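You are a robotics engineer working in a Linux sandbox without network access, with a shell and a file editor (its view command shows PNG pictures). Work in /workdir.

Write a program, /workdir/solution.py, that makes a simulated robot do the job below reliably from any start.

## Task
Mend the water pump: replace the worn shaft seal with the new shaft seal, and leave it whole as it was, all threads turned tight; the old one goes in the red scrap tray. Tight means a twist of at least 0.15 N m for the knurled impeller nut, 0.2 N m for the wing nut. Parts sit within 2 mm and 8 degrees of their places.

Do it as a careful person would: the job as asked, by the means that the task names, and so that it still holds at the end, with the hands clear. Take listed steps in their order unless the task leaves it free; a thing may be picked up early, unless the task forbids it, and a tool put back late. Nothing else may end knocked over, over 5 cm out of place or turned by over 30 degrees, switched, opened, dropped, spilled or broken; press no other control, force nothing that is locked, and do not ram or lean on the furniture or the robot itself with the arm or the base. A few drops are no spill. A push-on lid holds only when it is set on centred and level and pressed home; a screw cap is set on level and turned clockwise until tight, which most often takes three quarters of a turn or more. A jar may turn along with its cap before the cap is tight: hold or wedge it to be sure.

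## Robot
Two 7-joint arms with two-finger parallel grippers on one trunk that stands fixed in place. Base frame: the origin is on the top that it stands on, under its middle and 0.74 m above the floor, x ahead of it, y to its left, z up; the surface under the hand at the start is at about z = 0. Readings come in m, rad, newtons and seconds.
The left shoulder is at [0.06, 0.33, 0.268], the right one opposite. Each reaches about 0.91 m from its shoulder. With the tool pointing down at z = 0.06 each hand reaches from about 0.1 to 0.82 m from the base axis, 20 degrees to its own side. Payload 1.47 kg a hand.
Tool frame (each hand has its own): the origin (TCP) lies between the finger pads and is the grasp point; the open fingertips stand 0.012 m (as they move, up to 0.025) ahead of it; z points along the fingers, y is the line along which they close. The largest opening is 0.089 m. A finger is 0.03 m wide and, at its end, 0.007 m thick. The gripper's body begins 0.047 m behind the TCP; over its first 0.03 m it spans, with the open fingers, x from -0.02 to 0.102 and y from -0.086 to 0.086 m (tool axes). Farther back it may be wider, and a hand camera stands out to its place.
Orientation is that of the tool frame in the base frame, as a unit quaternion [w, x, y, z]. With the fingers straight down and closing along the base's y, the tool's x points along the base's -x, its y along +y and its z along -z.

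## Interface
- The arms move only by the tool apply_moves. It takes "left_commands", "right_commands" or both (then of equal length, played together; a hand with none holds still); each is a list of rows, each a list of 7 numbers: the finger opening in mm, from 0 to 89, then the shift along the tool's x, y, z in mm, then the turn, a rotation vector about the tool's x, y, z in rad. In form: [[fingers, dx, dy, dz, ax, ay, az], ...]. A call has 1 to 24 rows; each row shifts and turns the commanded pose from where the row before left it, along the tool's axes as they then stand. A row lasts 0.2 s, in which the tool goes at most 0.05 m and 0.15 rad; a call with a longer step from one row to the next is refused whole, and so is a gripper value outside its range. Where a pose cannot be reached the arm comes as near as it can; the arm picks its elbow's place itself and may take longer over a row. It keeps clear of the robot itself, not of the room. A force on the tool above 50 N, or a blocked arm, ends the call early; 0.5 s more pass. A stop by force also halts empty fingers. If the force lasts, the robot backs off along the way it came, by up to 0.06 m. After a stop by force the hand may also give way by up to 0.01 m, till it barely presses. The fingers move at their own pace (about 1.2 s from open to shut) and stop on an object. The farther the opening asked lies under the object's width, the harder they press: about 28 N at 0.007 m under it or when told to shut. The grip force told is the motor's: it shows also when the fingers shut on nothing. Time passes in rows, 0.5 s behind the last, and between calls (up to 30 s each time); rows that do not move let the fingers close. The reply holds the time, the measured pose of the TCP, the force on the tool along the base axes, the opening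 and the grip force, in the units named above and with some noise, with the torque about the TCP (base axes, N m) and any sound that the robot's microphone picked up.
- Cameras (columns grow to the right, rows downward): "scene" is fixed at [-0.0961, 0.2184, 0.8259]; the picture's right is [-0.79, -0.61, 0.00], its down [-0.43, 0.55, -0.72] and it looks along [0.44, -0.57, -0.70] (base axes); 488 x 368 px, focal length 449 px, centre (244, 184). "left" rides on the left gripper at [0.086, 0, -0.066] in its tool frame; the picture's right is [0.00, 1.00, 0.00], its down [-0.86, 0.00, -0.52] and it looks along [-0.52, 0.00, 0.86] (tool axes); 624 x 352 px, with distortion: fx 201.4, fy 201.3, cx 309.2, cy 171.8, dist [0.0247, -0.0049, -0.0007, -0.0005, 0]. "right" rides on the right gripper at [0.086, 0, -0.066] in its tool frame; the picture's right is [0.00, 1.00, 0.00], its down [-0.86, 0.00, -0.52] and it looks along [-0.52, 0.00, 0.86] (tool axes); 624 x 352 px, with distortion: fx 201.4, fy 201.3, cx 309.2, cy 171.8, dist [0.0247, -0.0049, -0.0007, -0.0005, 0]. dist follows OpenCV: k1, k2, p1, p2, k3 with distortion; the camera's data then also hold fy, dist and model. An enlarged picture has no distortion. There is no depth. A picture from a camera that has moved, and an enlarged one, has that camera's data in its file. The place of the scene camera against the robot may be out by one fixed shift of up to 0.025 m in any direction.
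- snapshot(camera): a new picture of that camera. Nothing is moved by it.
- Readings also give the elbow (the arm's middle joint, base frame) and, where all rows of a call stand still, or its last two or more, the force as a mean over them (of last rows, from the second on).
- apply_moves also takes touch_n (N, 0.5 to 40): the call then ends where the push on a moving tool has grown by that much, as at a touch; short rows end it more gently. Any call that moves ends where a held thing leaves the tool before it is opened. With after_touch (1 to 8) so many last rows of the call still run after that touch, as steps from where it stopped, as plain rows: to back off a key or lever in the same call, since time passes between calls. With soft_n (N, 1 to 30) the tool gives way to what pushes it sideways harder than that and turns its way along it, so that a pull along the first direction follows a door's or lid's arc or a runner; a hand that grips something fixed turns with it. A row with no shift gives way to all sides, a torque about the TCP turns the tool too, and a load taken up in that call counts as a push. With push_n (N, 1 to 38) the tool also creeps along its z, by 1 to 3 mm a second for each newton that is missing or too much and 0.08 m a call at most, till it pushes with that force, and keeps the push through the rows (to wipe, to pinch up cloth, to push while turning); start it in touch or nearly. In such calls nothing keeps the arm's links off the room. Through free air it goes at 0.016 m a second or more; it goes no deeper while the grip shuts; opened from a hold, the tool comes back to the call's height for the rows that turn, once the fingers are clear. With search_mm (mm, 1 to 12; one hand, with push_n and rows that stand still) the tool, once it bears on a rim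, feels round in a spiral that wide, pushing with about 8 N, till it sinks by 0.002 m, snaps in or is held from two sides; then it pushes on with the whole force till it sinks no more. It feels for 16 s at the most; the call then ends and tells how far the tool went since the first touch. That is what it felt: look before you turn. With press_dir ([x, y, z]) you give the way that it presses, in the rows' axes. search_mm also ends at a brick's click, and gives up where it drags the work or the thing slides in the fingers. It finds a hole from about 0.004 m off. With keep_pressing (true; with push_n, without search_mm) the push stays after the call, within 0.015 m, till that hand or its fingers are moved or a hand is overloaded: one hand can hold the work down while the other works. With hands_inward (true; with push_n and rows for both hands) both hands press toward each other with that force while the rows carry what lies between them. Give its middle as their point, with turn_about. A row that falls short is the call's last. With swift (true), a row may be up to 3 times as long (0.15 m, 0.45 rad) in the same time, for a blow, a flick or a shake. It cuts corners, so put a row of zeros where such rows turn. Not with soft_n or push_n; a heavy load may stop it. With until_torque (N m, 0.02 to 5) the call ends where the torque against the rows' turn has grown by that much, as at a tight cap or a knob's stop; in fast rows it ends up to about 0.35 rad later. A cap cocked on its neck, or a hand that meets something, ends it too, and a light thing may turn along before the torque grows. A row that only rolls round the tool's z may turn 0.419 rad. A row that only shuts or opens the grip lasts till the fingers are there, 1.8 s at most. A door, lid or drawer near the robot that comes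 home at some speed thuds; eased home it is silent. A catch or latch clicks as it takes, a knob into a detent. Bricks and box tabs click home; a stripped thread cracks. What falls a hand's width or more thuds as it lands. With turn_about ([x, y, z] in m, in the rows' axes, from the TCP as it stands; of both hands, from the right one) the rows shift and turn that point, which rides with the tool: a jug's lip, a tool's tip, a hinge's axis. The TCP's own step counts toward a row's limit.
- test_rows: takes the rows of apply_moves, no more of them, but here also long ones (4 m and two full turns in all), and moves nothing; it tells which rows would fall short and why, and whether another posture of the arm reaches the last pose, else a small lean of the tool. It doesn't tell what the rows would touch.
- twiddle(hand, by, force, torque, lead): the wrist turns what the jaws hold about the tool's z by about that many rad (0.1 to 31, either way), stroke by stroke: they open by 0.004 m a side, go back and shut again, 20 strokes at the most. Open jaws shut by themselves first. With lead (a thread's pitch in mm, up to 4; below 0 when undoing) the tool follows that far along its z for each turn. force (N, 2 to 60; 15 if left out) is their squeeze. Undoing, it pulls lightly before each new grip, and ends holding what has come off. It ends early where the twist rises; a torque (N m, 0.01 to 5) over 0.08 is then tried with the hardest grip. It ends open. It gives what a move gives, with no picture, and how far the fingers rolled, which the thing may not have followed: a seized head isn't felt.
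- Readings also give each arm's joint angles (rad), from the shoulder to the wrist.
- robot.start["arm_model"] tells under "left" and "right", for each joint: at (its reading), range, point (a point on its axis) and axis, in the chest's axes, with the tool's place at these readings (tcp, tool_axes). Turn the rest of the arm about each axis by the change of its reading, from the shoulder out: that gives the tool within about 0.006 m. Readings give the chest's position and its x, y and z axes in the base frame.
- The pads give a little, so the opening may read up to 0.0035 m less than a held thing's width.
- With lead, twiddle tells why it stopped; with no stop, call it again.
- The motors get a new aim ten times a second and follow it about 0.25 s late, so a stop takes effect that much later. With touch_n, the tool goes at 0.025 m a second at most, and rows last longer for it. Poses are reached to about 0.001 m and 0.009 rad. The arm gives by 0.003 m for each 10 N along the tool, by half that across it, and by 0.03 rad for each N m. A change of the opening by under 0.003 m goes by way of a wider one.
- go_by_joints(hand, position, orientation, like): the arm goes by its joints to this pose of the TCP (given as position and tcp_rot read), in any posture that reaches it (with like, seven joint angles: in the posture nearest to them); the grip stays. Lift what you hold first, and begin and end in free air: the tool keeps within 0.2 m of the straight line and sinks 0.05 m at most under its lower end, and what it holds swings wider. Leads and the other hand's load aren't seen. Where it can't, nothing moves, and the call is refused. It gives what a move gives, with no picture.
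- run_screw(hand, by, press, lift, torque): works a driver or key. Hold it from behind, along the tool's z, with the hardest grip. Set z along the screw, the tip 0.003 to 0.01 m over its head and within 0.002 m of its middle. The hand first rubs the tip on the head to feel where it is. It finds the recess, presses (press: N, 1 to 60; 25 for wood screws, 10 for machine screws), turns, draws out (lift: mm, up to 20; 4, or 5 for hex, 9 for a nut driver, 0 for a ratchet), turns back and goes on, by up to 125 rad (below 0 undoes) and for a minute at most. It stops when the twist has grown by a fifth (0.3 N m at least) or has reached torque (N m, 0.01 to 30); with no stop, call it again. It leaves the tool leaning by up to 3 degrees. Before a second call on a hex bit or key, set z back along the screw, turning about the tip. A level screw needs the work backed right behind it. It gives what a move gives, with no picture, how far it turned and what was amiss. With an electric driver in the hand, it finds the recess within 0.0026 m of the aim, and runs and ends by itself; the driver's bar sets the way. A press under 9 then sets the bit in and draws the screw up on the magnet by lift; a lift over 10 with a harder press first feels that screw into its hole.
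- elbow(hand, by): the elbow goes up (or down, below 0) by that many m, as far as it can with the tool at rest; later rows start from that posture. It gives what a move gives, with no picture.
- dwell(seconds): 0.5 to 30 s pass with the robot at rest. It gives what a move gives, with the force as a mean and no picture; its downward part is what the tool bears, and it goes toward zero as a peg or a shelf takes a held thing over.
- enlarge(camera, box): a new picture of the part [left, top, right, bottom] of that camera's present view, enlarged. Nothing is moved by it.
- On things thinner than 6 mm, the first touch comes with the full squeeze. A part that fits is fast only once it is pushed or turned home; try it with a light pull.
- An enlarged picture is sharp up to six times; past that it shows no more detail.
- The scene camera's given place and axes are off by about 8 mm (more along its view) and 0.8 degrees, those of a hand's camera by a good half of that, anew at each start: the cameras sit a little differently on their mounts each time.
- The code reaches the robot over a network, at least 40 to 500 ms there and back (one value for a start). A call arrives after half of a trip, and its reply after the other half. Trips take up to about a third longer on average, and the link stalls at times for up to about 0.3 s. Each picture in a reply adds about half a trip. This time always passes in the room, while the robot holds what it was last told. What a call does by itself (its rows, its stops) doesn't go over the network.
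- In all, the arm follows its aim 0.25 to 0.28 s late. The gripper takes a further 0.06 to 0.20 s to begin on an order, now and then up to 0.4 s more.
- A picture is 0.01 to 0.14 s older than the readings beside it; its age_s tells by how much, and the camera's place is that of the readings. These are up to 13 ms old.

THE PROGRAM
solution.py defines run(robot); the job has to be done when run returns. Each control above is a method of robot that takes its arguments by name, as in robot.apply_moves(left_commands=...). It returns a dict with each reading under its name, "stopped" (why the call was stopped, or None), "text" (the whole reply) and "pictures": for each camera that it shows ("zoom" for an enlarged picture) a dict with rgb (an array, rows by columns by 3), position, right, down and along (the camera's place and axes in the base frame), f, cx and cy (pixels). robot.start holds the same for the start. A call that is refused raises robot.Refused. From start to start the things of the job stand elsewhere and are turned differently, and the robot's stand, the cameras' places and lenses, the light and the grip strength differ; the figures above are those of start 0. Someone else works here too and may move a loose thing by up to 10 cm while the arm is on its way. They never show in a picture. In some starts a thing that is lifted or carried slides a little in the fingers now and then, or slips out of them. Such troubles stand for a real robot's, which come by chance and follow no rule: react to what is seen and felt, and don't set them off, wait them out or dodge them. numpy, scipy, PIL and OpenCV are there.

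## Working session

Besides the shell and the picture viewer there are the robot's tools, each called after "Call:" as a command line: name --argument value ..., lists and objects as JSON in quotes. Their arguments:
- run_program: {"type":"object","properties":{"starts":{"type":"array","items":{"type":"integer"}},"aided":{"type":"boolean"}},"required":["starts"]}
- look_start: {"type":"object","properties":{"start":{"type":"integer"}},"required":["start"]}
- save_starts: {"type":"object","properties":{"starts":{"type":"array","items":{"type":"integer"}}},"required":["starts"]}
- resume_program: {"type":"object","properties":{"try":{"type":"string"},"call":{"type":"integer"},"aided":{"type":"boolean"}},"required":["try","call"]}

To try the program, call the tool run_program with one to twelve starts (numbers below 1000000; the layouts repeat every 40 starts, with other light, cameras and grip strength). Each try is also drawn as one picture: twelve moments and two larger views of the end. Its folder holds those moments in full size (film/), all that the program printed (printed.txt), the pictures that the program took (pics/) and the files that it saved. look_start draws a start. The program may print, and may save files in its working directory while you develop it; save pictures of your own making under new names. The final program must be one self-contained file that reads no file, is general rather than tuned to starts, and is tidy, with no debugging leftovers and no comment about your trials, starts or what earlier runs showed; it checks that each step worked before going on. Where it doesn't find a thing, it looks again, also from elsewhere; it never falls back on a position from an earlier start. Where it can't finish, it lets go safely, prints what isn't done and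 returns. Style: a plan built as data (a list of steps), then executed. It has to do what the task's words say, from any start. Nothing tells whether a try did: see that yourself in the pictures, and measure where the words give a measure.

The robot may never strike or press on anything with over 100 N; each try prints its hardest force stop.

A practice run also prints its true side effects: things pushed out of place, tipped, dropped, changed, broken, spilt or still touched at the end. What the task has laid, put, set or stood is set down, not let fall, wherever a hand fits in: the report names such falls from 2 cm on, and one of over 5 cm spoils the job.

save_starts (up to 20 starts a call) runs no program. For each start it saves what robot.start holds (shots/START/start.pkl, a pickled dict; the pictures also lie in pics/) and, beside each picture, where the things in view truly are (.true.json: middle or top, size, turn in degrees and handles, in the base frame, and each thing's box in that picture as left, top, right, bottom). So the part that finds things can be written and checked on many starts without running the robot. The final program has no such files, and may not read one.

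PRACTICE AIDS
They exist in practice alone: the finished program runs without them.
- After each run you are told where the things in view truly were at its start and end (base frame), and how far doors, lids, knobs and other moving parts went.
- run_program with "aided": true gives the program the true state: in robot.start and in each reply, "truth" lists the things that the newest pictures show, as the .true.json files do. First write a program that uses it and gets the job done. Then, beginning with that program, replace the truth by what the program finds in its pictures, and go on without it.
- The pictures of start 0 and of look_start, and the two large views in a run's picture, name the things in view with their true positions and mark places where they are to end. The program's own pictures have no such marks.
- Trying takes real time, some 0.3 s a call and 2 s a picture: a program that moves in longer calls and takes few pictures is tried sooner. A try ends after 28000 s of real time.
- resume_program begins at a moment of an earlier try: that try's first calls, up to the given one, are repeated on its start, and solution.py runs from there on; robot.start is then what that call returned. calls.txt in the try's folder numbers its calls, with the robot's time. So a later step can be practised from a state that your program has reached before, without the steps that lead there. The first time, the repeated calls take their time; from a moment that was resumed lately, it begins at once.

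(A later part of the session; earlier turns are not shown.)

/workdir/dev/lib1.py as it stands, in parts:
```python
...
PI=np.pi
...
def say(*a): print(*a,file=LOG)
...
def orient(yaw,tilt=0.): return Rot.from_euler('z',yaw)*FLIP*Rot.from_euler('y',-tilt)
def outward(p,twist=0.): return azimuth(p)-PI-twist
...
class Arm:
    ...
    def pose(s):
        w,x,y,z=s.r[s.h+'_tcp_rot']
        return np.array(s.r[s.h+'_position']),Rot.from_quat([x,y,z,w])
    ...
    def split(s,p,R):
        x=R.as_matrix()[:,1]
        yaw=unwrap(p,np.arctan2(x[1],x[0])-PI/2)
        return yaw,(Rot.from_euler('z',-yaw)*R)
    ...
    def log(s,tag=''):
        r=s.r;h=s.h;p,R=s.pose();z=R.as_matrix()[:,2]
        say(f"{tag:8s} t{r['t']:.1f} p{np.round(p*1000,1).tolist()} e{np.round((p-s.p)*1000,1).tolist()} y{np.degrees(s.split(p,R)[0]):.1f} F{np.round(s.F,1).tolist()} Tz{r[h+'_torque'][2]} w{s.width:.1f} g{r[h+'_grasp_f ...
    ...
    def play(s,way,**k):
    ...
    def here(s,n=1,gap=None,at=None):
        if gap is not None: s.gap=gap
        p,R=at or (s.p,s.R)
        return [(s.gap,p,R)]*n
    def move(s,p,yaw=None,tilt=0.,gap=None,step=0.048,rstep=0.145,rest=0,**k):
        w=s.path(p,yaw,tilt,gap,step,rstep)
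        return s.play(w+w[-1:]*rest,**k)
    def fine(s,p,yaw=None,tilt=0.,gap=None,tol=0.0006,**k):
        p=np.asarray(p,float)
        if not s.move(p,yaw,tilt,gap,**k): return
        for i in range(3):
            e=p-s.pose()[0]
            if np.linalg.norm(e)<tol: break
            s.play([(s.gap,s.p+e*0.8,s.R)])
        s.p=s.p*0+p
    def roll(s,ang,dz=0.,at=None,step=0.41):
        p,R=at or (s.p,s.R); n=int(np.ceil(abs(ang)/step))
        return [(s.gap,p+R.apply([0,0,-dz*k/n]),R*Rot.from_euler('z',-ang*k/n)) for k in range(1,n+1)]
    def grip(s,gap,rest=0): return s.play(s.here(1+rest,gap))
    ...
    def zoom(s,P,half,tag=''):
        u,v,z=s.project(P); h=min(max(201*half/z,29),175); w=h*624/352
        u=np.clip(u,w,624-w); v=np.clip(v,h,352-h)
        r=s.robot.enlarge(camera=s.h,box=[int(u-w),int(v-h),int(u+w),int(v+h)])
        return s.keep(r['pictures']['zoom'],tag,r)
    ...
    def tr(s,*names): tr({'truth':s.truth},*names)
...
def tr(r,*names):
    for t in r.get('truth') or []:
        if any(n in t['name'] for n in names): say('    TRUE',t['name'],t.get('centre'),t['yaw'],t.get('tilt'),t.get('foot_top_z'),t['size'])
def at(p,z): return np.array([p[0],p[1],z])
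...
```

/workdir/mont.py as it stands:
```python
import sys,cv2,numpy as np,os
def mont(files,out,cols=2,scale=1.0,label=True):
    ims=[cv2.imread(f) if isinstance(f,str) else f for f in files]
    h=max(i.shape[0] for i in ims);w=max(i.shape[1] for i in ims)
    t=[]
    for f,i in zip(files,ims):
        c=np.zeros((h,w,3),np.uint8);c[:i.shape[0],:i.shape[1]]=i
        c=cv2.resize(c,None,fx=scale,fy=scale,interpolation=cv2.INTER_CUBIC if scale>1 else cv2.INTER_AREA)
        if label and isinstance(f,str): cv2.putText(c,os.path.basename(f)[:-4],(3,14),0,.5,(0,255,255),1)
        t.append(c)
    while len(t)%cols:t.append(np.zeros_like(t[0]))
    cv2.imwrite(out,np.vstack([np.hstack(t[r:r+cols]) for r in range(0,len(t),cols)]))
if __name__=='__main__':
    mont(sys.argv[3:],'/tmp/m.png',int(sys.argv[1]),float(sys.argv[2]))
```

View /tmp/m.png

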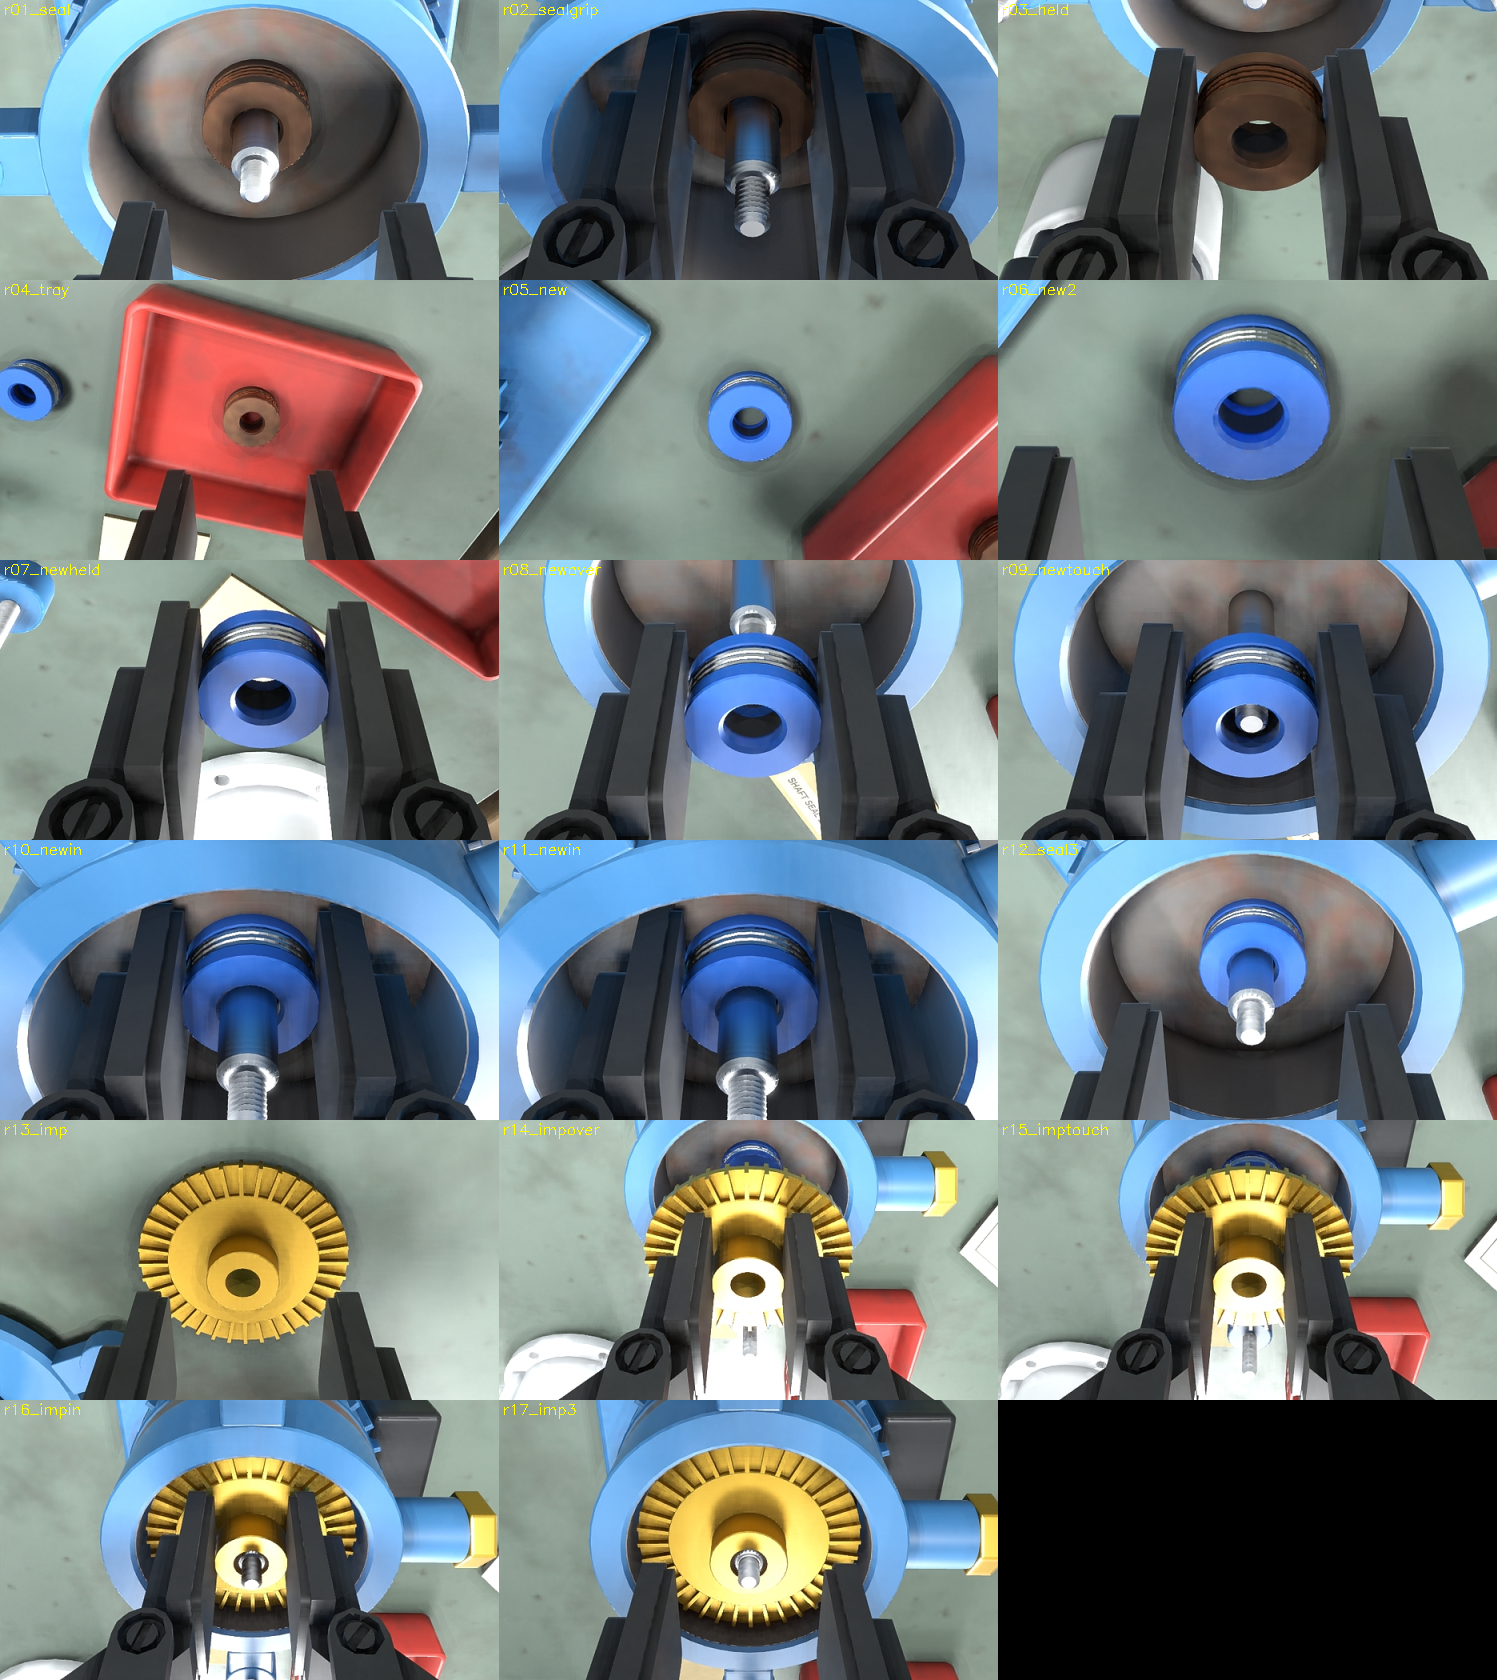

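```bash
cd /workdir
head -3 runs/014_start3/calls.txt; tail -3 runs/014_start3/calls.txt; wc -l runs/014_start3/calls.txt
cat > dev/e9.py <<'EOF'
START=3
def where(A,name,near):
    c=[np.array(t['centre']) for t in A.truth or [] if name in t['name']]
    return min(c,key=lambda q:np.linalg.norm(q[:2]-np.array(near)[:2]))
def full(A): say('\n'.join(l for l in A.r['text'].split('\n') if not l.startswith(('left','chest','right_elbow','right_joint'))))
def run(robot):
    A=Arm(robot); A.gap=34
    P=np.array([0.203,-0.069,0])
    K=np.array([0.283,0.129,0])
    A.move(at(P,0.17)); A.move(at(K,0.17),outward(K)); A.move(at(K,0.06),gap=34); A.zoom(at(K,0.01),0.02,'knurl'); A.tr('knurl')
    K=where(A,'knurl',K)
    A.fine(at(K,0.045)); A.move(at(K,0.028)); A.grip(0); A.log('knurl')
    A.move(at(K,0.165)); A.move(at(P,0.165),outward(P,-2.6)); A.fine(at(P,0.148)); A.zoom(A.p-[0,0,0.02],0.02,'over'); A.tr('knurl'); A.log('over')
    A.move(at(P,0.125),step=0.004,touch_n=3); A.log('touch'); A.zoom(A.p-[0,0,0.02],0.02,'touch'); A.tr('knurl')
    A.play(A.here(8),push_n=6,search_mm=3); A.log('search'); full(A); A.zoom(A.p-[0,0,0.02],0.02,'search'); A.tr('knurl')
    total=0
    for i in range(11):
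        z0=A.pose()[0][2]; y0=A.split(*A.pose())[0]
        ok=A.play(A.roll(-5.2,dz=-0.0008),push_n=4,until_torque=0.12); A.log('turn%d'%i)
        A.zoom(A.p-[0,0,0.02],0.02,'turn%d'%i) if i in(0,1,3) or not ok else None; A.tr('knurl')
        if not ok:
            full(A)
            A.play(A.here(3)); A.log('rest')
            for q in (0.1,0.1,0.1):
                A.play(A.roll(-0.3,step=0.03),until_torque=q); A.log('tight'); full(A)
                A.play(A.here(3)); A.log('rest')
                if abs(A.r['right_torque'][2])>0.22: break
            break
        w=A.here(1,32)+A.roll(5.2); A.play(w); A.log('  back')
        g=at(P,A.pose()[0][2]); A.play([(32,A.p+g-A.pose()[0],orient(A.yaw))]+A.here(1,0,at=(A.p+g-A.pose()[0],orient(A.yaw)))); A.p=g; A.log('  grip')
    A.grip(34); A.move(at(P,0.16)); A.zoom(at(P,0.11),0.03,'done'); A.tr('knurl','body','impeller')
EOF
cat dev/lib1.py dev/e9.py > solution.py
```

```text
1 3.4 s apply_moves
2 7.0 s go_by_joints
3 9.7 s apply_moves
278 501.6 s apply_moves
279 502.5 s apply_moves
280 502.7 s enlarge
280 runs/014_start3/calls.txt
```

Call:
resume_program --try "014_start3" --call 280 --aided true

```text
start 3: the program ran to its end; ended at 605 s after 49 calls; force stops 0; side effects: none; picture: runs/015_start3/film.png
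truly, at the start (base frame, m): new shaft seal middle [0.263, -0.172, 0.006], turned -42.0 degrees; brass impeller middle [0.203, -0.07, 0.096], turned -90.0 degrees; pump cover middle [0.203, -0.07, 0.116], turned -90.0 degrees; knurled impeller nut middle [0.203, -0.07, 0.11], turned -90.0 degrees; wing nut middle [0.203, -0.008, 0.12], turned -90.0 degrees; wing nut middle [0.203, -0.132, 0.12], turned -90.0 degrees; red scrap tray top [0.278, -0.27, 0.004], turned -90.0 degrees; creased slot liner middle [0.287, -0.492, 0.039], turned -90.0 degrees; creased slot liner middle [0.287, -0.548, 0.039], turned -90.0 degrees; creased slot liner middle [0.241, -0.492, 0.039], turned -90.0 degrees; creased slot liner middle [0.241, -0.548, 0.039], turned -90.0 degrees; creased slot liner middle [0.195, -0.492, 0.039], turned -90.0 degrees; creased slot liner middle [0.195, -0.548, 0.039], turned -90.0 degrees; liner rack middle [0.218, -0.52, 0.015], turned -90.0 degrees; leaflet middle [0.506, -0.012, 0.133], turned -110.0 degrees; water pump body middle [0.208, -0.07, 0.06], turned -90.0 degrees
truly, at the end (base frame, m): new shaft seal middle [0.203, -0.07, 0.082], turned -129.0 degrees; brass impeller middle [0.203, -0.07, 0.096], turned -121.0 degrees; pump cover middle [0.174, 0.201, 0.02], turned 0.0 degrees; knurled impeller nut middle [0.203, -0.069, 0.111], turned -59.0 degrees; wing nut middle [0.153, 0.1, 0.01], turned -142.0 degrees; wing nut middle [0.218, 0.094, 0.01], turned -140.0 degrees; worn shaft seal middle [0.279, -0.27, 0.01], turned -70.0 degrees; red scrap tray top [0.278, -0.27, 0.004], turned -90.0 degrees; water pump body middle [0.208, -0.069, 0.06], turned -90.0 degrees; seal card middle [0.163, -0.24, 0.002], turned -90.0 degrees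; scrap tray middle [0.278, -0.27, 0.016], turned -90.0 degrees; leaflet middle [0.506, -0.012, 0.133], turned -110.0 degrees; three-eared end shield middle [0.297, 0.385, 0.014], turned -90.0 degrees; fuse cover middle [0.188, 0.325, 0.015], turned -90.0 degrees; small wound stator middle [0.183, 0.415, 0.019], turned -90.0 degrees; leaflet middle [0.577, 0.57, 0.133], turned -90.0 degrees
```

```bash
cd /workdir; cat runs/015_start3/log.txt; python3 mont.py 3 0.8 runs/015_start3/r*.png
```

```text
    TRUE knurled impeller nut [0.283, 0.129, 0.006] -13.0 0 [0.0, 0.012] [0.022, 0.022, 0.012]
knurl    t513.8 p[282.2, 128.2, 27.8] e[-0.8, -0.8, -0.2] y-115.8 F[-0.1, 0.1, 0.3] Tz-0.03 w21.6 g28 J3 0.04 
    TRUE knurled impeller nut [0.202, -0.069, 0.127] 132.0 0 [0.121, 0.133] [0.022, 0.022, 0.012]
over     t523.2 p[203.1, -68.9, 148.3] e[0.1, 0.1, 0.3] y30.1 F[-0.3, -0.6, 0.0] Tz0.0 w21.6 g28 J3 -0.12 
touch    t525.2 p[203.3, -69.4, 137.5] e[0.0, 0.0, 0.0] y30.1 F[0.7, 0.3, 0.6] Tz-0.02 w21.6 g28 J3 -0.12 stopped in row 5 (right hand): the force on the tool changed by as much as was asked; the commanded pose now lies on the row's line, as far along as t
    TRUE knurled impeller nut [0.203, -0.069, 0.116] 132.0 0 [0.11, 0.122] [0.022, 0.022, 0.012]
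search   t531.0 p[203.3, -69.6, 137.4] e[0.0, 0.0, 0.0] y30.5 F[-1.6, -0.8, 5.6] Tz-0.03 w21.6 g28 J3 -0.13 the right tool went since the first touch: [0.0, -0.0003, -0.0002] | stopped in row 8 (right hand): it sank and bears again, or is held from two sides
t: 531.0
right_position: [0.2033, -0.0696, 0.1374]
right_tcp_rot: [0.0, -0.263, 0.965, 0.005]
right_force: [0.3, 0.4, 0.7]
right_mean force: [-1.59, -0.77, 5.6]
right_torque: [0.03, 0.02, -0.03]
right_finger_gap: 0.0216
right_grasp_force: 27.5
right joints allow a turn about the tool's z of: [6.283, -1.222]
the right tool went since the first touch: [0.0, -0.0003, -0.0002]
stopped in row 8 (right hand): it sank and bears again, or is held from two sides; the commanded pose is now the measured one
    TRUE knurled impeller nut [0.203, -0.069, 0.116] 133.0 0 [0.11, 0.122] [0.022, 0.022, 0.012]
turn0    t535.0 p[202.9, -69.1, 136.4] e[0.0, 0.0, 0.0] y-267.7 F[-1.1, -0.4, 3.3] Tz0.03 w21.6 g27 J3 0.86 
    TRUE knurled impeller nut [0.203, -0.069, 0.115] -165.0 0 [0.109, 0.121] [0.022, 0.022, 0.012]
  back   t539.4 p[203.0, -69.5, 135.4] e[0.1, -0.4, -1.0] y30.9 F[0.7, 0.0, 0.0] Tz0.03 w31.5 g0 J3 -0.14 
  grip   t541.1 p[203.5, -69.2, 134.5] e[0.5, -0.2, -0.9] y30.7 F[0.3, -0.2, 0.2] Tz0.0 w22.0 g28 J3 -0.14 
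turn1    t544.8 p[203.1, -69.2, 133.4] e[0.0, 0.0, 0.0] y-267.6 F[-0.9, -1.6, 3.5] Tz0.04 w21.3 g28 J3 0.84 
    TRUE knurled impeller nut [0.203, -0.069, 0.114] -103.0 0 [0.108, 0.12] [0.022, 0.022, 0.012]
  back   t549.0 p[202.9, -69.8, 132.4] e[-0.2, -0.6, -1.0] y30.7 F[-0.3, -0.5, 0.8] Tz-0.01 w31.5 g0 J3 -0.14 
  grip   t550.7 p[203.3, -69.2, 133.4] e[0.3, -0.2, 1.0] y30.4 F[1.4, -2.1, 1.5] Tz-0.01 w22.1 g28 J3 -0.14 
turn2    t554.4 p[203.2, -69.3, 132.0] e[0.0, 0.0, 0.0] y-267.6 F[-0.5, -3.5, 3.2] Tz0.02 w22.1 g28 J3 0.84 
    TRUE knurled impeller nut [0.203, -0.069, 0.114] -103.0 0 [0.108, 0.12] [0.022, 0.022, 0.012]
  back   t558.6 p[203.6, -67.8, 130.6] e[0.4, 1.5, -1.4] y30.7 F[-0.8, 0.5, 0.4] Tz0.03 w31.8 g0 J3 -0.14 
  grip   t560.3 p[203.0, -69.4, 131.0] e[0.0, -0.4, 0.4] y30.4 F[-0.5, -1.7, -0.6] Tz-0.03 w21.8 g28 J3 -0.13 
turn3    t564.0 p[203.0, -69.5, 129.8] e[0.0, 0.0, 0.0] y-267.7 F[-1.6, -1.3, 4.6] Tz0.01 w21.8 g28 J3 0.85 
    TRUE knurled impeller nut [0.203, -0.069, 0.113] 21.0 0 [0.107, 0.119] [0.022, 0.022, 0.012]
  back   t568.6 p[202.3, -69.5, 128.4] e[-0.7, 0.0, -1.4] y30.9 F[-0.2, 0.5, -0.5] Tz0.05 w31.8 g0 J3 -0.13 
  grip   t570.4 p[204.0, -68.8, 128.5] e[1.0, 0.2, 0.1] y30.4 F[1.4, -0.7, 0.3] Tz0.02 w21.8 g28 J3 -0.13 
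turn4    t575.5 p[203.1, -68.6, 127.9] e[0.0, 0.0, 0.0] y-267.2 F[-2.4, -2.2, 4.2] Tz0.01 w21.8 g28 J3 0.84 
    TRUE knurled impeller nut [0.203, -0.069, 0.113] 21.0 0 [0.107, 0.119] [0.022, 0.022, 0.012]
  back   t579.8 p[204.0, -68.8, 127.0] e[0.9, -0.2, -0.9] y30.6 F[-0.4, -0.4, 0.3] Tz-0.01 w31.4 g0 J3 -0.13 
  grip   t581.4 p[203.1, -69.3, 127.3] e[0.1, -0.3, 0.3] y30.3 F[2.0, -2.9, 0.3] Tz-0.03 w21.8 g28 J3 -0.12 
turn5    t584.3 p[202.8, -69.3, 128.3] e[0.0, 0.0, 0.0] y-66.4 F[-0.3, -1.3, 1.5] Tz-0.04 w21.9 g28 J3 0.19 stopped in row 6 (right hand): the torque grew by the amount asked; the commanded pose is now the measured one
    TRUE knurled impeller nut [0.203, -0.069, 0.112] -8.0 0 [0.106, 0.118] [0.022, 0.022, 0.012]
t: 584.3
right_position: [0.2028, -0.0693, 0.1283]
right_tcp_rot: [0.003, 0.548, 0.837, 0.002]
right_force: [-0.3, -1.3, 1.5]
right_torque: [0.0, -0.13, -0.04]
right_finger_gap: 0.0219
right_grasp_force: 27.6
right joints allow a turn about the tool's z of: [4.887, -2.967]
stopped in row 6 (right hand): the torque grew by the amount asked; the commanded pose is now the measured one
rest     t586.0 p[202.9, -69.3, 128.3] e[0.1, 0.0, 0.0] y-66.4 F[-1.6, 0.3, 2.2] Tz-0.01 w21.9 g28 J3 0.19 
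tight    t590.3 p[202.9, -69.2, 128.3] e[0.1, 0.1, 0.0] y-83.4 F[0.1, 4.0, -0.3] Tz0.05 w21.9 g28 J3 0.25 
t: 590.3
right_position: [0.2029, -0.0692, 0.1283]
right_tcp_rot: [0.003, 0.665, 0.747, 0.001]
right_force: [0.1, 4.0, -0.3]
right_torque: [0.0, 0.01, 0.05]
right_finger_gap: 0.0219
right_grasp_force: 28.0
right joints allow a turn about the tool's z of: [4.538, -3.316]
rest     t591.6 p[202.9, -69.3, 128.3] e[0.1, 0.0, 0.0] y-83.5 F[-0.2, 3.0, -0.1] Tz0.02 w21.9 g28 J3 0.25 
tight    t595.5 p[203.1, -69.2, 128.3] e[0.3, 0.1, 0.0] y-100.9 F[0.1, -0.4, 3.0] Tz0.05 w21.9 g28 J3 0.30 
t: 595.5
right_position: [0.2031, -0.0692, 0.1283]
right_tcp_rot: [0.002, 0.771, 0.637, -0.001]
right_force: [0.1, -0.4, 3.0]
right_torque: [-0.05, -0.01, 0.05]
right_finger_gap: 0.0219
right_grasp_force: 28.2
right joints allow a turn about the tool's z of: [4.189, -3.665]
rest     t596.8 p[203.1, -69.2, 128.3] e[0.3, 0.1, 0.0] y-100.9 F[-0.3, -0.7, 3.3] Tz0.03 w21.9 g28 J3 0.30 
tight    t601.1 p[203.1, -69.2, 128.3] e[0.3, 0.1, 0.0] y-118.0 F[0.8, 3.2, 2.4] Tz0.03 w21.9 g28 J3 0.36 
t: 601.1
right_position: [0.2031, -0.0692, 0.1283]
right_tcp_rot: [0.002, 0.857, 0.515, 0.0]
right_force: [0.8, 3.2, 2.4]
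right_torque: [-0.04, -0.01, 0.03]
right_finger_gap: 0.0219
right_grasp_force: 27.8
right joints allow a turn about the tool's z of: [3.84, -3.84]
rest     t602.4 p[203.1, -69.3, 128.3] e[0.3, 0.0, 0.0] y-118.0 F[-1.0, 2.9, 2.0] Tz0.03 w21.9 g28 J3 0.36 
    TRUE brass impeller [0.203, -0.07, 0.096] -121.0 0 [0.088, 0.104] [0.066, 0.066, 0.016]
    TRUE knurled impeller nut [0.203, -0.069, 0.111] -59.0 0 [0.105, 0.117] [0.022, 0.022, 0.012]
    TRUE water pump body [0.208, -0.069, 0.06] -90.0 0 [0.0, 0.119] [0.143, 0.139, 0.119]
```

View /tmp/m.png

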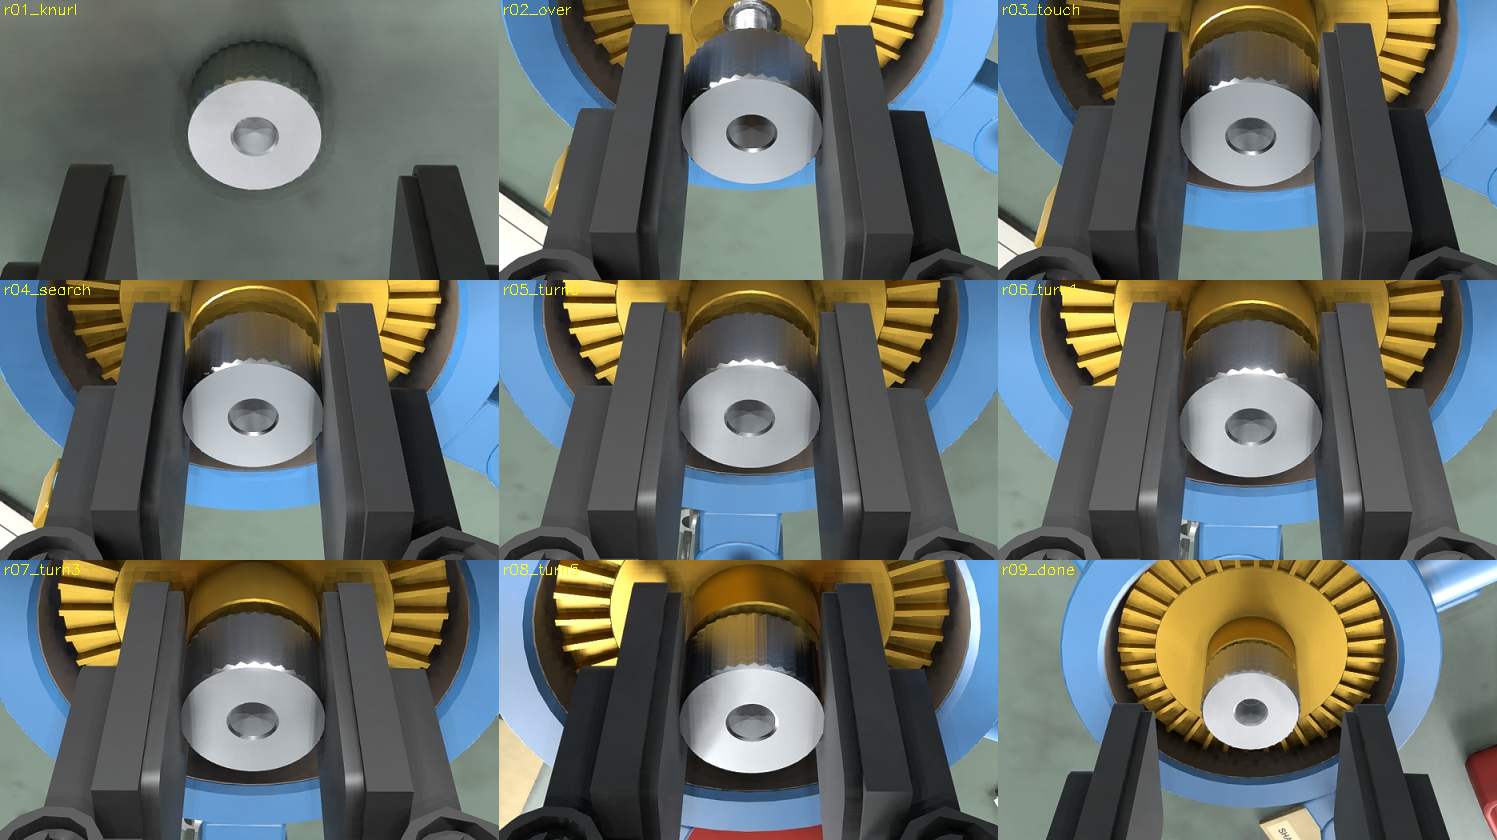

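```bash
cd /workdir
tail -1 runs/015_start3/calls.txt
cat > dev/e10.py <<'EOF'
START=3
def where(A,name,near):
    c=[t for t in A.truth or [] if name in t['name']]
    t=min(c,key=lambda t:np.linalg.norm(np.array(t['centre'])[:2]-np.array(near)[:2]))
    return np.array(t['centre']),np.radians(t['yaw'])
def regrip(A,g,opening):
    q=A.p+g-A.pose()[0]; R=orient(A.yaw)
    A.play([(opening,q,R),(0,q,R)]); A.gap=0; A.p=g; A.log('  grip')
def curve(A,n,step,limit):
    for k in range(n):
        A.play(A.roll(-step)); T=[A.r['right_torque'][2]]
        for j in range(2):
            A.play(A.here(1)); T.append(A.r['right_torque'][2])
        A.log('T%.2f'%np.mean(T)); 
        if abs(np.mean(T))>limit: break
def run(robot):
    A=Arm(robot); A.gap=34
    P=np.array([0.203,-0.069,0])
    A.move(at(P,0.15),outward(P,-2.6)); A.fine(at(P,0.132)); A.grip(0); A.log('knurl')
    for i in range(4):
        ok=A.play(A.roll(-5.2,dz=-0.0008),push_n=3,until_torque=0.12); A.log('turn%d'%i)
        if not ok:
            A.play(A.here(1)); A.log('rest'); A.zoom(A.p-[0,0,0.02],0.02,'stop'); A.tr('knurl','impeller')
            curve(A,8,0.06,0.6); A.zoom(A.p-[0,0,0.02],0.02,'stop'); A.tr('knurl','impeller','body')
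            break
        A.play(A.here(1,32)+A.roll(5.2)); regrip(A,at(P,0.1315),32)
    A.grip(34); A.move(at(P,0.17)); A.zoom(at(P,0.11),0.03,'done'); A.tr('knurl','body','impeller')
    C=np.array([0.174,0.201,0])
    A.move(at(C,0.17),-PI/2,gap=56); A.move(at(C,0.09)); A.zoom(at(C,0.02),0.05,'cover'); C,y=where(A,'cover',C); A.tr('pump cover')
    A.fine(at(C,0.07),y-PI/2); A.move(at(C,0.047)); A.grip(0); A.log('cover')
    A.move(at(C,0.195)); A.move(at(P,0.195),-PI); A.fine(at(P,0.175)); A.zoom(A.p-[0,0,0.03],0.05,'over'); A.tr('pump cover')
    A.move(at(P,0.14),step=0.004,touch_n=4); A.log('touch'); A.zoom(A.p-[0,0,0.03],0.05,'touch'); A.tr('pump cover')
    A.play(A.here(8),push_n=10,search_mm=3); A.log('search'); A.zoom(A.p-[0,0,0.03],0.05,'in'); A.tr('pump cover','body')
    A.grip(56); A.move(at(P,0.18))
    for W,s in(((0.218,0.094),1),((0.153,0.1),-1)):
        S=P+[0,0.062*s,0]
        A.move(at(W,0.18),gap=30); A.move(at(W,0.07)); A.zoom(at(W,0.01),0.025,'wing'); W,y=where(A,'wing',W); A.tr('wing')
        y+=np.radians(41); o=outward(W); y=o+(y-o+PI/2)%PI-PI/2
        A.fine(at(W,0.06),y); A.move(at(W,0.0355)); A.grip(0); A.log('wing')
        A.move(at(W,0.18)); A.move(at(S,0.18),outward(S,-1.6)); A.fine(at(S,0.163)); A.zoom(A.p-[0,0,0.025],0.025,'over'); A.tr('wing')
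        A.move(at(S,0.145),step=0.004,touch_n=2.5); A.log('touch')
        if s>0: A.play(A.here(8),push_n=5,search_mm=3); A.log('search')
        A.zoom(A.p-[0,0,0.025],0.025,'on'); A.tr('wing')
        for i in range(16):
            ok=A.play(A.roll(-PI,dz=-0.0005),push_n=3,until_torque=0.15); A.log('turn%d'%i)
            if not ok:
                A.play(A.here(1)); A.log('rest'); A.zoom(A.p-[0,0,0.02],0.02,'stop'); A.tr('wing')
                curve(A,12,0.05,0.35 if s>0 else 1.5); A.zoom(A.p-[0,0,0.02],0.02,'stop'); A.tr('wing','body')
                break
            A.play(A.here(1,42)+A.roll(PI)); regrip(A,at(S,0.1515-0.0005*(i+1)),42)
        A.grip(30); A.move(at(S,0.18)); A.zoom(at(S,0.12),0.03,'done'); A.tr('wing','body','pump cover')
EOF
cat dev/lib1.py dev/e10.py > solution.py
```

```text
329 605.0 s enlarge
```

Call:
resume_program --try "015_start3" --call 329 --aided true

```text
start 3: the program crashed; ended at 618 s after 6 calls; force stops 0; side effects: pm nut is still touched; pressed on the robot itself with the arm or base; picture: runs/016_start3/film.png
truly, at the start (base frame, m): new shaft seal middle [0.263, -0.172, 0.006], turned -42.0 degrees; brass impeller middle [0.203, -0.07, 0.096], turned -90.0 degrees; pump cover middle [0.203, -0.07, 0.116], turned -90.0 degrees; knurled impeller nut middle [0.203, -0.07, 0.11], turned -90.0 degrees; wing nut middle [0.203, -0.008, 0.12], turned -90.0 degrees; wing nut middle [0.203, -0.132, 0.12], turned -90.0 degrees; red scrap tray top [0.278, -0.27, 0.004], turned -90.0 degrees; creased slot liner middle [0.287, -0.492, 0.039], turned -90.0 degrees; creased slot liner middle [0.287, -0.548, 0.039], turned -90.0 degrees; creased slot liner middle [0.241, -0.492, 0.039],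 turned -90.0 degrees; creased slot liner middle [0.241, -0.548, 0.039], turned -90.0 degrees; creased slot liner middle [0.195, -0.492, 0.039], turned -90.0 degrees; creased slot liner middle [0.195, -0.548, 0.039], turned -90.0 degrees; liner rack middle [0.218, -0.52, 0.015], turned -90.0 degrees; leaflet middle [0.506, -0.012, 0.133], turned -110.0 degrees; water pump body middle [0.208, -0.07, 0.06], turned -90.0 degrees
truly, at the end (base frame, m): brass impeller middle [0.204, -0.061, 0.096], turned -67.0 degrees; pump cover middle [0.174, 0.201, 0.02], turned 0.0 degrees; knurled impeller nut middle [0.203, -0.061, 0.111], turned 84.0 degrees; wing nut middle [0.153, 0.1, 0.01], turned -142.0 degrees; wing nut middle [0.218, 0.094, 0.01], turned -140.0 degrees; worn shaft seal middle [0.279, -0.27, 0.01], turned -70.0 degrees; red scrap tray top [0.278, -0.27, 0.004], turned -90.0 degrees; water pump body middle [0.208, -0.062, 0.06], turned -94.0 degrees; seal card middle [0.163, -0.24, 0.002], turned -90.0 degrees; scrap tray middle [0.278, -0.27, 0.016], turned -90.0 degrees; leaflet middle [0.506, -0.012, 0.133], turned -110.0 degrees; three-eared end shield middle [0.297, 0.385, 0.014], turned -90.0 degrees; fuse cover middle [0.188, 0.325, 0.015], turned -90.0 degrees; small wound stator middle [0.183, 0.415, 0.019], turned -90.0 degrees; creased slot liner middle [0.241, -0.492, 0.039], turned -90.0 degrees; leaflet middle [0.577, 0.57, 0.133], turned -90.0 degrees
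Traceback (most recent call last):
  File "solution.py", line 176, in run
    ok=A.play(A.roll(-5.2,dz=-0.0008),push_n=3,until_torque=0.12); A.log('turn%d'%i)
  File "solution.py", line 56, in play
    s.sync(); s.log('SHORT'); raise Short(s.r['text'])
                              ^^^^^^^^^^^^^^^^^^^^^^^^
<run_path>.Short: t: 618.3
left_position: [0.3397, 0.3578, 0.3987]
left_tcp_rot: [0.0, 0.0, 1.0, 0.0]
left_force: [-0.5, 0.0, 0.3]
left_torque: [0.02, 0.02, 0.0]
left_finger_gap: 0.0888
left_grasp_force: 0.1
left_joint angles: [0.642, -0.728, -0.429, 2.087, -0.284, 1.728, -2.875]
left_elbow: [-0.0549, 0.448, 0.5188]
right_position: [0.2032, -0.0617, 0.136]
right_tcp_rot: [0.005, -0.037, 0.999, 0.008]
right_force: [6.6, 14.6, 8.4]
right_torque: [0.3, -0.17, 0.06]
right_finger_gap: 0.0219
right_grasp_force: 27.5
right_joint angles: [-0.545, -1.93, 1.089, 2.615, 1.354, 2.11, 3.082]
right_elbow: [-0.1575, -0.1445, 0.1852]
right hand out of reach, approached as far as the arm can: row 2 (row 2: joint 2, 7 at its end (1 is at the shoulder); short by 0.0 m and 0.332 rad)
right joints allow a turn about the tool's z of: [0.0, -6.283]
the right forearm leant on something, up to 19 N
chest position: [-0.0, 0.0, 0.268]
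chest axes: [[1.0, 0.0001, 0.0], [-0.0001, 1.0, 0.0], [0.0, 0.0, 1.0]]
```

```bash
cd /workdir; cat runs/016_start3/log.txt; tail -8 runs/016_start3/calls.txt; python3 - <<'EOF'
import pickle,numpy as np
s=pickle.load(open('/workdir/shots/3/start.pkl','rb'))
np.set_printoptions(precision=4,suppress=True)
import json
print(json.dumps(s['arm_model']['right'],indent=0).replace('\n',' '))
print(s.keys())
EOF
```

```text
knurl    t617.1 p[203.3, -69.1, 132.3] e[0.3, -0.1, 0.3] y30.3 F[0.9, -1.3, 0.2] Tz0.01 w21.9 g28 J3 1.09 
SHORT    t618.3 p[203.2, -61.7, 136.0] e[0.0, 0.0, 0.0] y4.2 F[6.6, 14.6, 8.4] Tz0.06 w21.9 g28 J3 1.09 right hand out of reach, approached as far as the arm can: row 2 (row 2: joint 2, 7 at its end (1 is at the shoulder); short by 0.0 m and 0.332 rad) |
328 611.2 s apply_moves
329 611.4 s enlarge
330 612.9 s apply_moves
331 613.8 s apply_moves
332 614.7 s apply_moves
333 615.6 s apply_moves
334 617.1 s apply_moves
335 618.3 s apply_moves
{ "at": [ -1.02887, -0.51662, 0.38223, 2.19301, 0.18692, 1.43588, 2.42356 ], "range": [ [ -3.05433, 3.05433 ], [ -2.02458, 2.05949 ], [ -3.05433, 3.05433 ], [ -0.05236, 3.15905 ], [ -3.05433, 3.05433 ], [ -1.65806, 3.10669 ], [ -3.05433, 3.05433 ] ], "point": [ [ 0.06, -0.33, 0.0 ], [ 0.06, -0.33, 0.0 ], [ -0.0146, -0.206, 0.2548 ], [ 0.024, -0.2322, 0.2789 ], [ 0.2967, -0.4514, 0.3083 ], [ 0.2967, -0.4514, 0.3083 ], [ 0.354, -0.5014, 0.2113 ] ], "axis": [ [ 0.0, 0.0, 1.0 ], [ 0.8567, 0.5158, 0.0 ], [ -0.2548, 0.4232, 0.8695 ], [ 0.6277, 0.7564, -0.1842 ], [ 0.7462, -0.652, -0.1344 ], [ 0.658, 0.7531, 0.0 ], [ 0.0, -0.0001, -1.0 ] ], "slides": [ false, false, false, false, false, false, false ], "tcp": [ 0.354, -0.5014, 0.0615 ], "tool_axes": [ [ -1.0, 0.0, 0.0 ], [ 0.0, 1.0, -0.0001 ], [ 0.0, -0.0001, -1.0 ] ] }
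dict_keys(['stopped', 'text', 't', 'left_position', 'left_tcp_rot', 'left_force', 'left_torque', 'left_finger_gap', 'left_grasp_force', 'left_joint angles', 'left_elbow', 'right_position', 'right_tcp_rot', 'right_force', 'right_torque', 'right_finger_gap', 'right_grasp_force', 'right_joint angles', 'right_elbow', 'chest position', 'chest axes', 'pictures', 'arm_model'])
```

```bash
cd /workdir
python3 - <<'EOF'
s=open('/workdir/dev/e10.py').read()
a=s.index("    A.move(at(P,0.15),outward(P,-2.6))"); b=s.index("        ok=A.play(A.roll(-5.2")
s=s[:a]+'''    K=np.array([0.283,0.129,0])
    A.move(at(P,0.17)); A.move(at(K,0.17),outward(K)); A.move(at(K,0.06),gap=34); A.zoom(at(K,0.01),0.02,'knurl'); A.tr('knurl')
    K=where(A,'knurl',K)[0]
    A.fine(at(K,0.045)); A.move(at(K,0.028)); A.grip(0); A.log('knurl')
    A.move(at(K,0.165)); A.move(at(P,0.165),outward(P,-2.6)); A.fine(at(P,0.148))
    A.move(at(P,0.125),step=0.004,touch_n=3); A.log('touch')
    for i in range(10):
'''+s[b:]
s=s.replace("regrip(A,at(P,0.1315),32)","regrip(A,at(P,max(0.132,0.1375-0.00083*(i+1))),32)")
open('/workdir/dev/e10.py','w').write(s)
EOF
cat dev/lib1.py dev/e10.py > solution.py; sed -n 14,32p dev/e10.py
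```

```text
        A.log('T%.2f'%np.mean(T)); 
        if abs(np.mean(T))>limit: break
def run(robot):
    A=Arm(robot); A.gap=34
    P=np.array([0.203,-0.069,0])
    K=np.array([0.283,0.129,0])
    A.move(at(P,0.17)); A.move(at(K,0.17),outward(K)); A.move(at(K,0.06),gap=34); A.zoom(at(K,0.01),0.02,'knurl'); A.tr('knurl')
    K=where(A,'knurl',K)[0]
    A.fine(at(K,0.045)); A.move(at(K,0.028)); A.grip(0); A.log('knurl')
    A.move(at(K,0.165)); A.move(at(P,0.165),outward(P,-2.6)); A.fine(at(P,0.148))
    A.move(at(P,0.125),step=0.004,touch_n=3); A.log('touch')
    for i in range(10):
        ok=A.play(A.roll(-5.2,dz=-0.0008),push_n=3,until_torque=0.12); A.log('turn%d'%i)
        if not ok:
            A.play(A.here(1)); A.log('rest'); A.zoom(A.p-[0,0,0.02],0.02,'stop'); A.tr('knurl','impeller')
            curve(A,8,0.06,0.6); A.zoom(A.p-[0,0,0.02],0.02,'stop'); A.tr('knurl','impeller','body')
            break
        A.play(A.here(1,32)+A.roll(5.2)); regrip(A,at(P,max(0.132,0.1375-0.00083*(i+1))),32)
    A.grip(34); A.move(at(P,0.17)); A.zoom(at(P,0.11),0.03,'done'); A.tr('knurl','body','impeller')
```

Call:
resume_program --try "014_start3" --call 280 --aided true

```text
start 3: the program ran to its end; ended at 962 s after 270 calls; force stops 0; side effects: none; picture: runs/017_start3/film.png
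truly, at the start (base frame, m): new shaft seal middle [0.263, -0.172, 0.006], turned -42.0 degrees; brass impeller middle [0.203, -0.07, 0.096], turned -90.0 degrees; pump cover middle [0.203, -0.07, 0.116], turned -90.0 degrees; knurled impeller nut middle [0.203, -0.07, 0.11], turned -90.0 degrees; wing nut middle [0.203, -0.008, 0.12], turned -90.0 degrees; wing nut middle [0.203, -0.132, 0.12], turned -90.0 degrees; red scrap tray top [0.278, -0.27, 0.004], turned -90.0 degrees; creased slot liner middle [0.287, -0.492, 0.039], turned -90.0 degrees; creased slot liner middle [0.287, -0.548, 0.039], turned -90.0 degrees; creased slot liner middle [0.241, -0.492, 0.039], turned -90.0 degrees; creased slot liner middle [0.241, -0.548, 0.039], turned -90.0 degrees; creased slot liner middle [0.195, -0.492, 0.039], turned -90.0 degrees; creased slot liner middle [0.195, -0.548, 0.039], turned -90.0 degrees; liner rack middle [0.218, -0.52, 0.015], turned -90.0 degrees; leaflet middle [0.506, -0.012, 0.133], turned -110.0 degrees; water pump body middle [0.208, -0.07, 0.06], turned -90.0 degrees
truly, at the end (base frame, m): brass impeller middle [0.203, -0.069, 0.096], turned -89.0 degrees; pump cover middle [0.203, -0.07, 0.116], turned -91.0 degrees; knurled impeller nut middle [0.203, -0.069, 0.11], turned 118.0 degrees; wing nut middle [0.203, -0.131, 0.12], turned 82.0 degrees; wing nut middle [0.203, -0.007, 0.12], turned -101.0 degrees; worn shaft seal middle [0.279, -0.27, 0.01], turned -70.0 degrees; red scrap tray top [0.278, -0.27, 0.004], turned -90.0 degrees; water pump body middle [0.207, -0.069, 0.06], turned -90.0 degrees; seal card middle [0.163, -0.24, 0.002], turned -90.0 degrees; scrap tray middle [0.278, -0.27, 0.016], turned -90.0 degrees;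 leaflet middle [0.506, -0.012, 0.133], turned -110.0 degrees; three-eared end shield middle [0.297, 0.385, 0.014], turned -90.0 degrees; creased slot liner middle [0.241, -0.492, 0.039], turned -90.0 degrees; creased slot liner middle [0.287, -0.492, 0.039], turned -90.0 degrees; fuse cover middle [0.188, 0.325, 0.015], turned -90.0 degrees; small wound stator middle [0.183, 0.415, 0.019], turned -90.0 degrees
```

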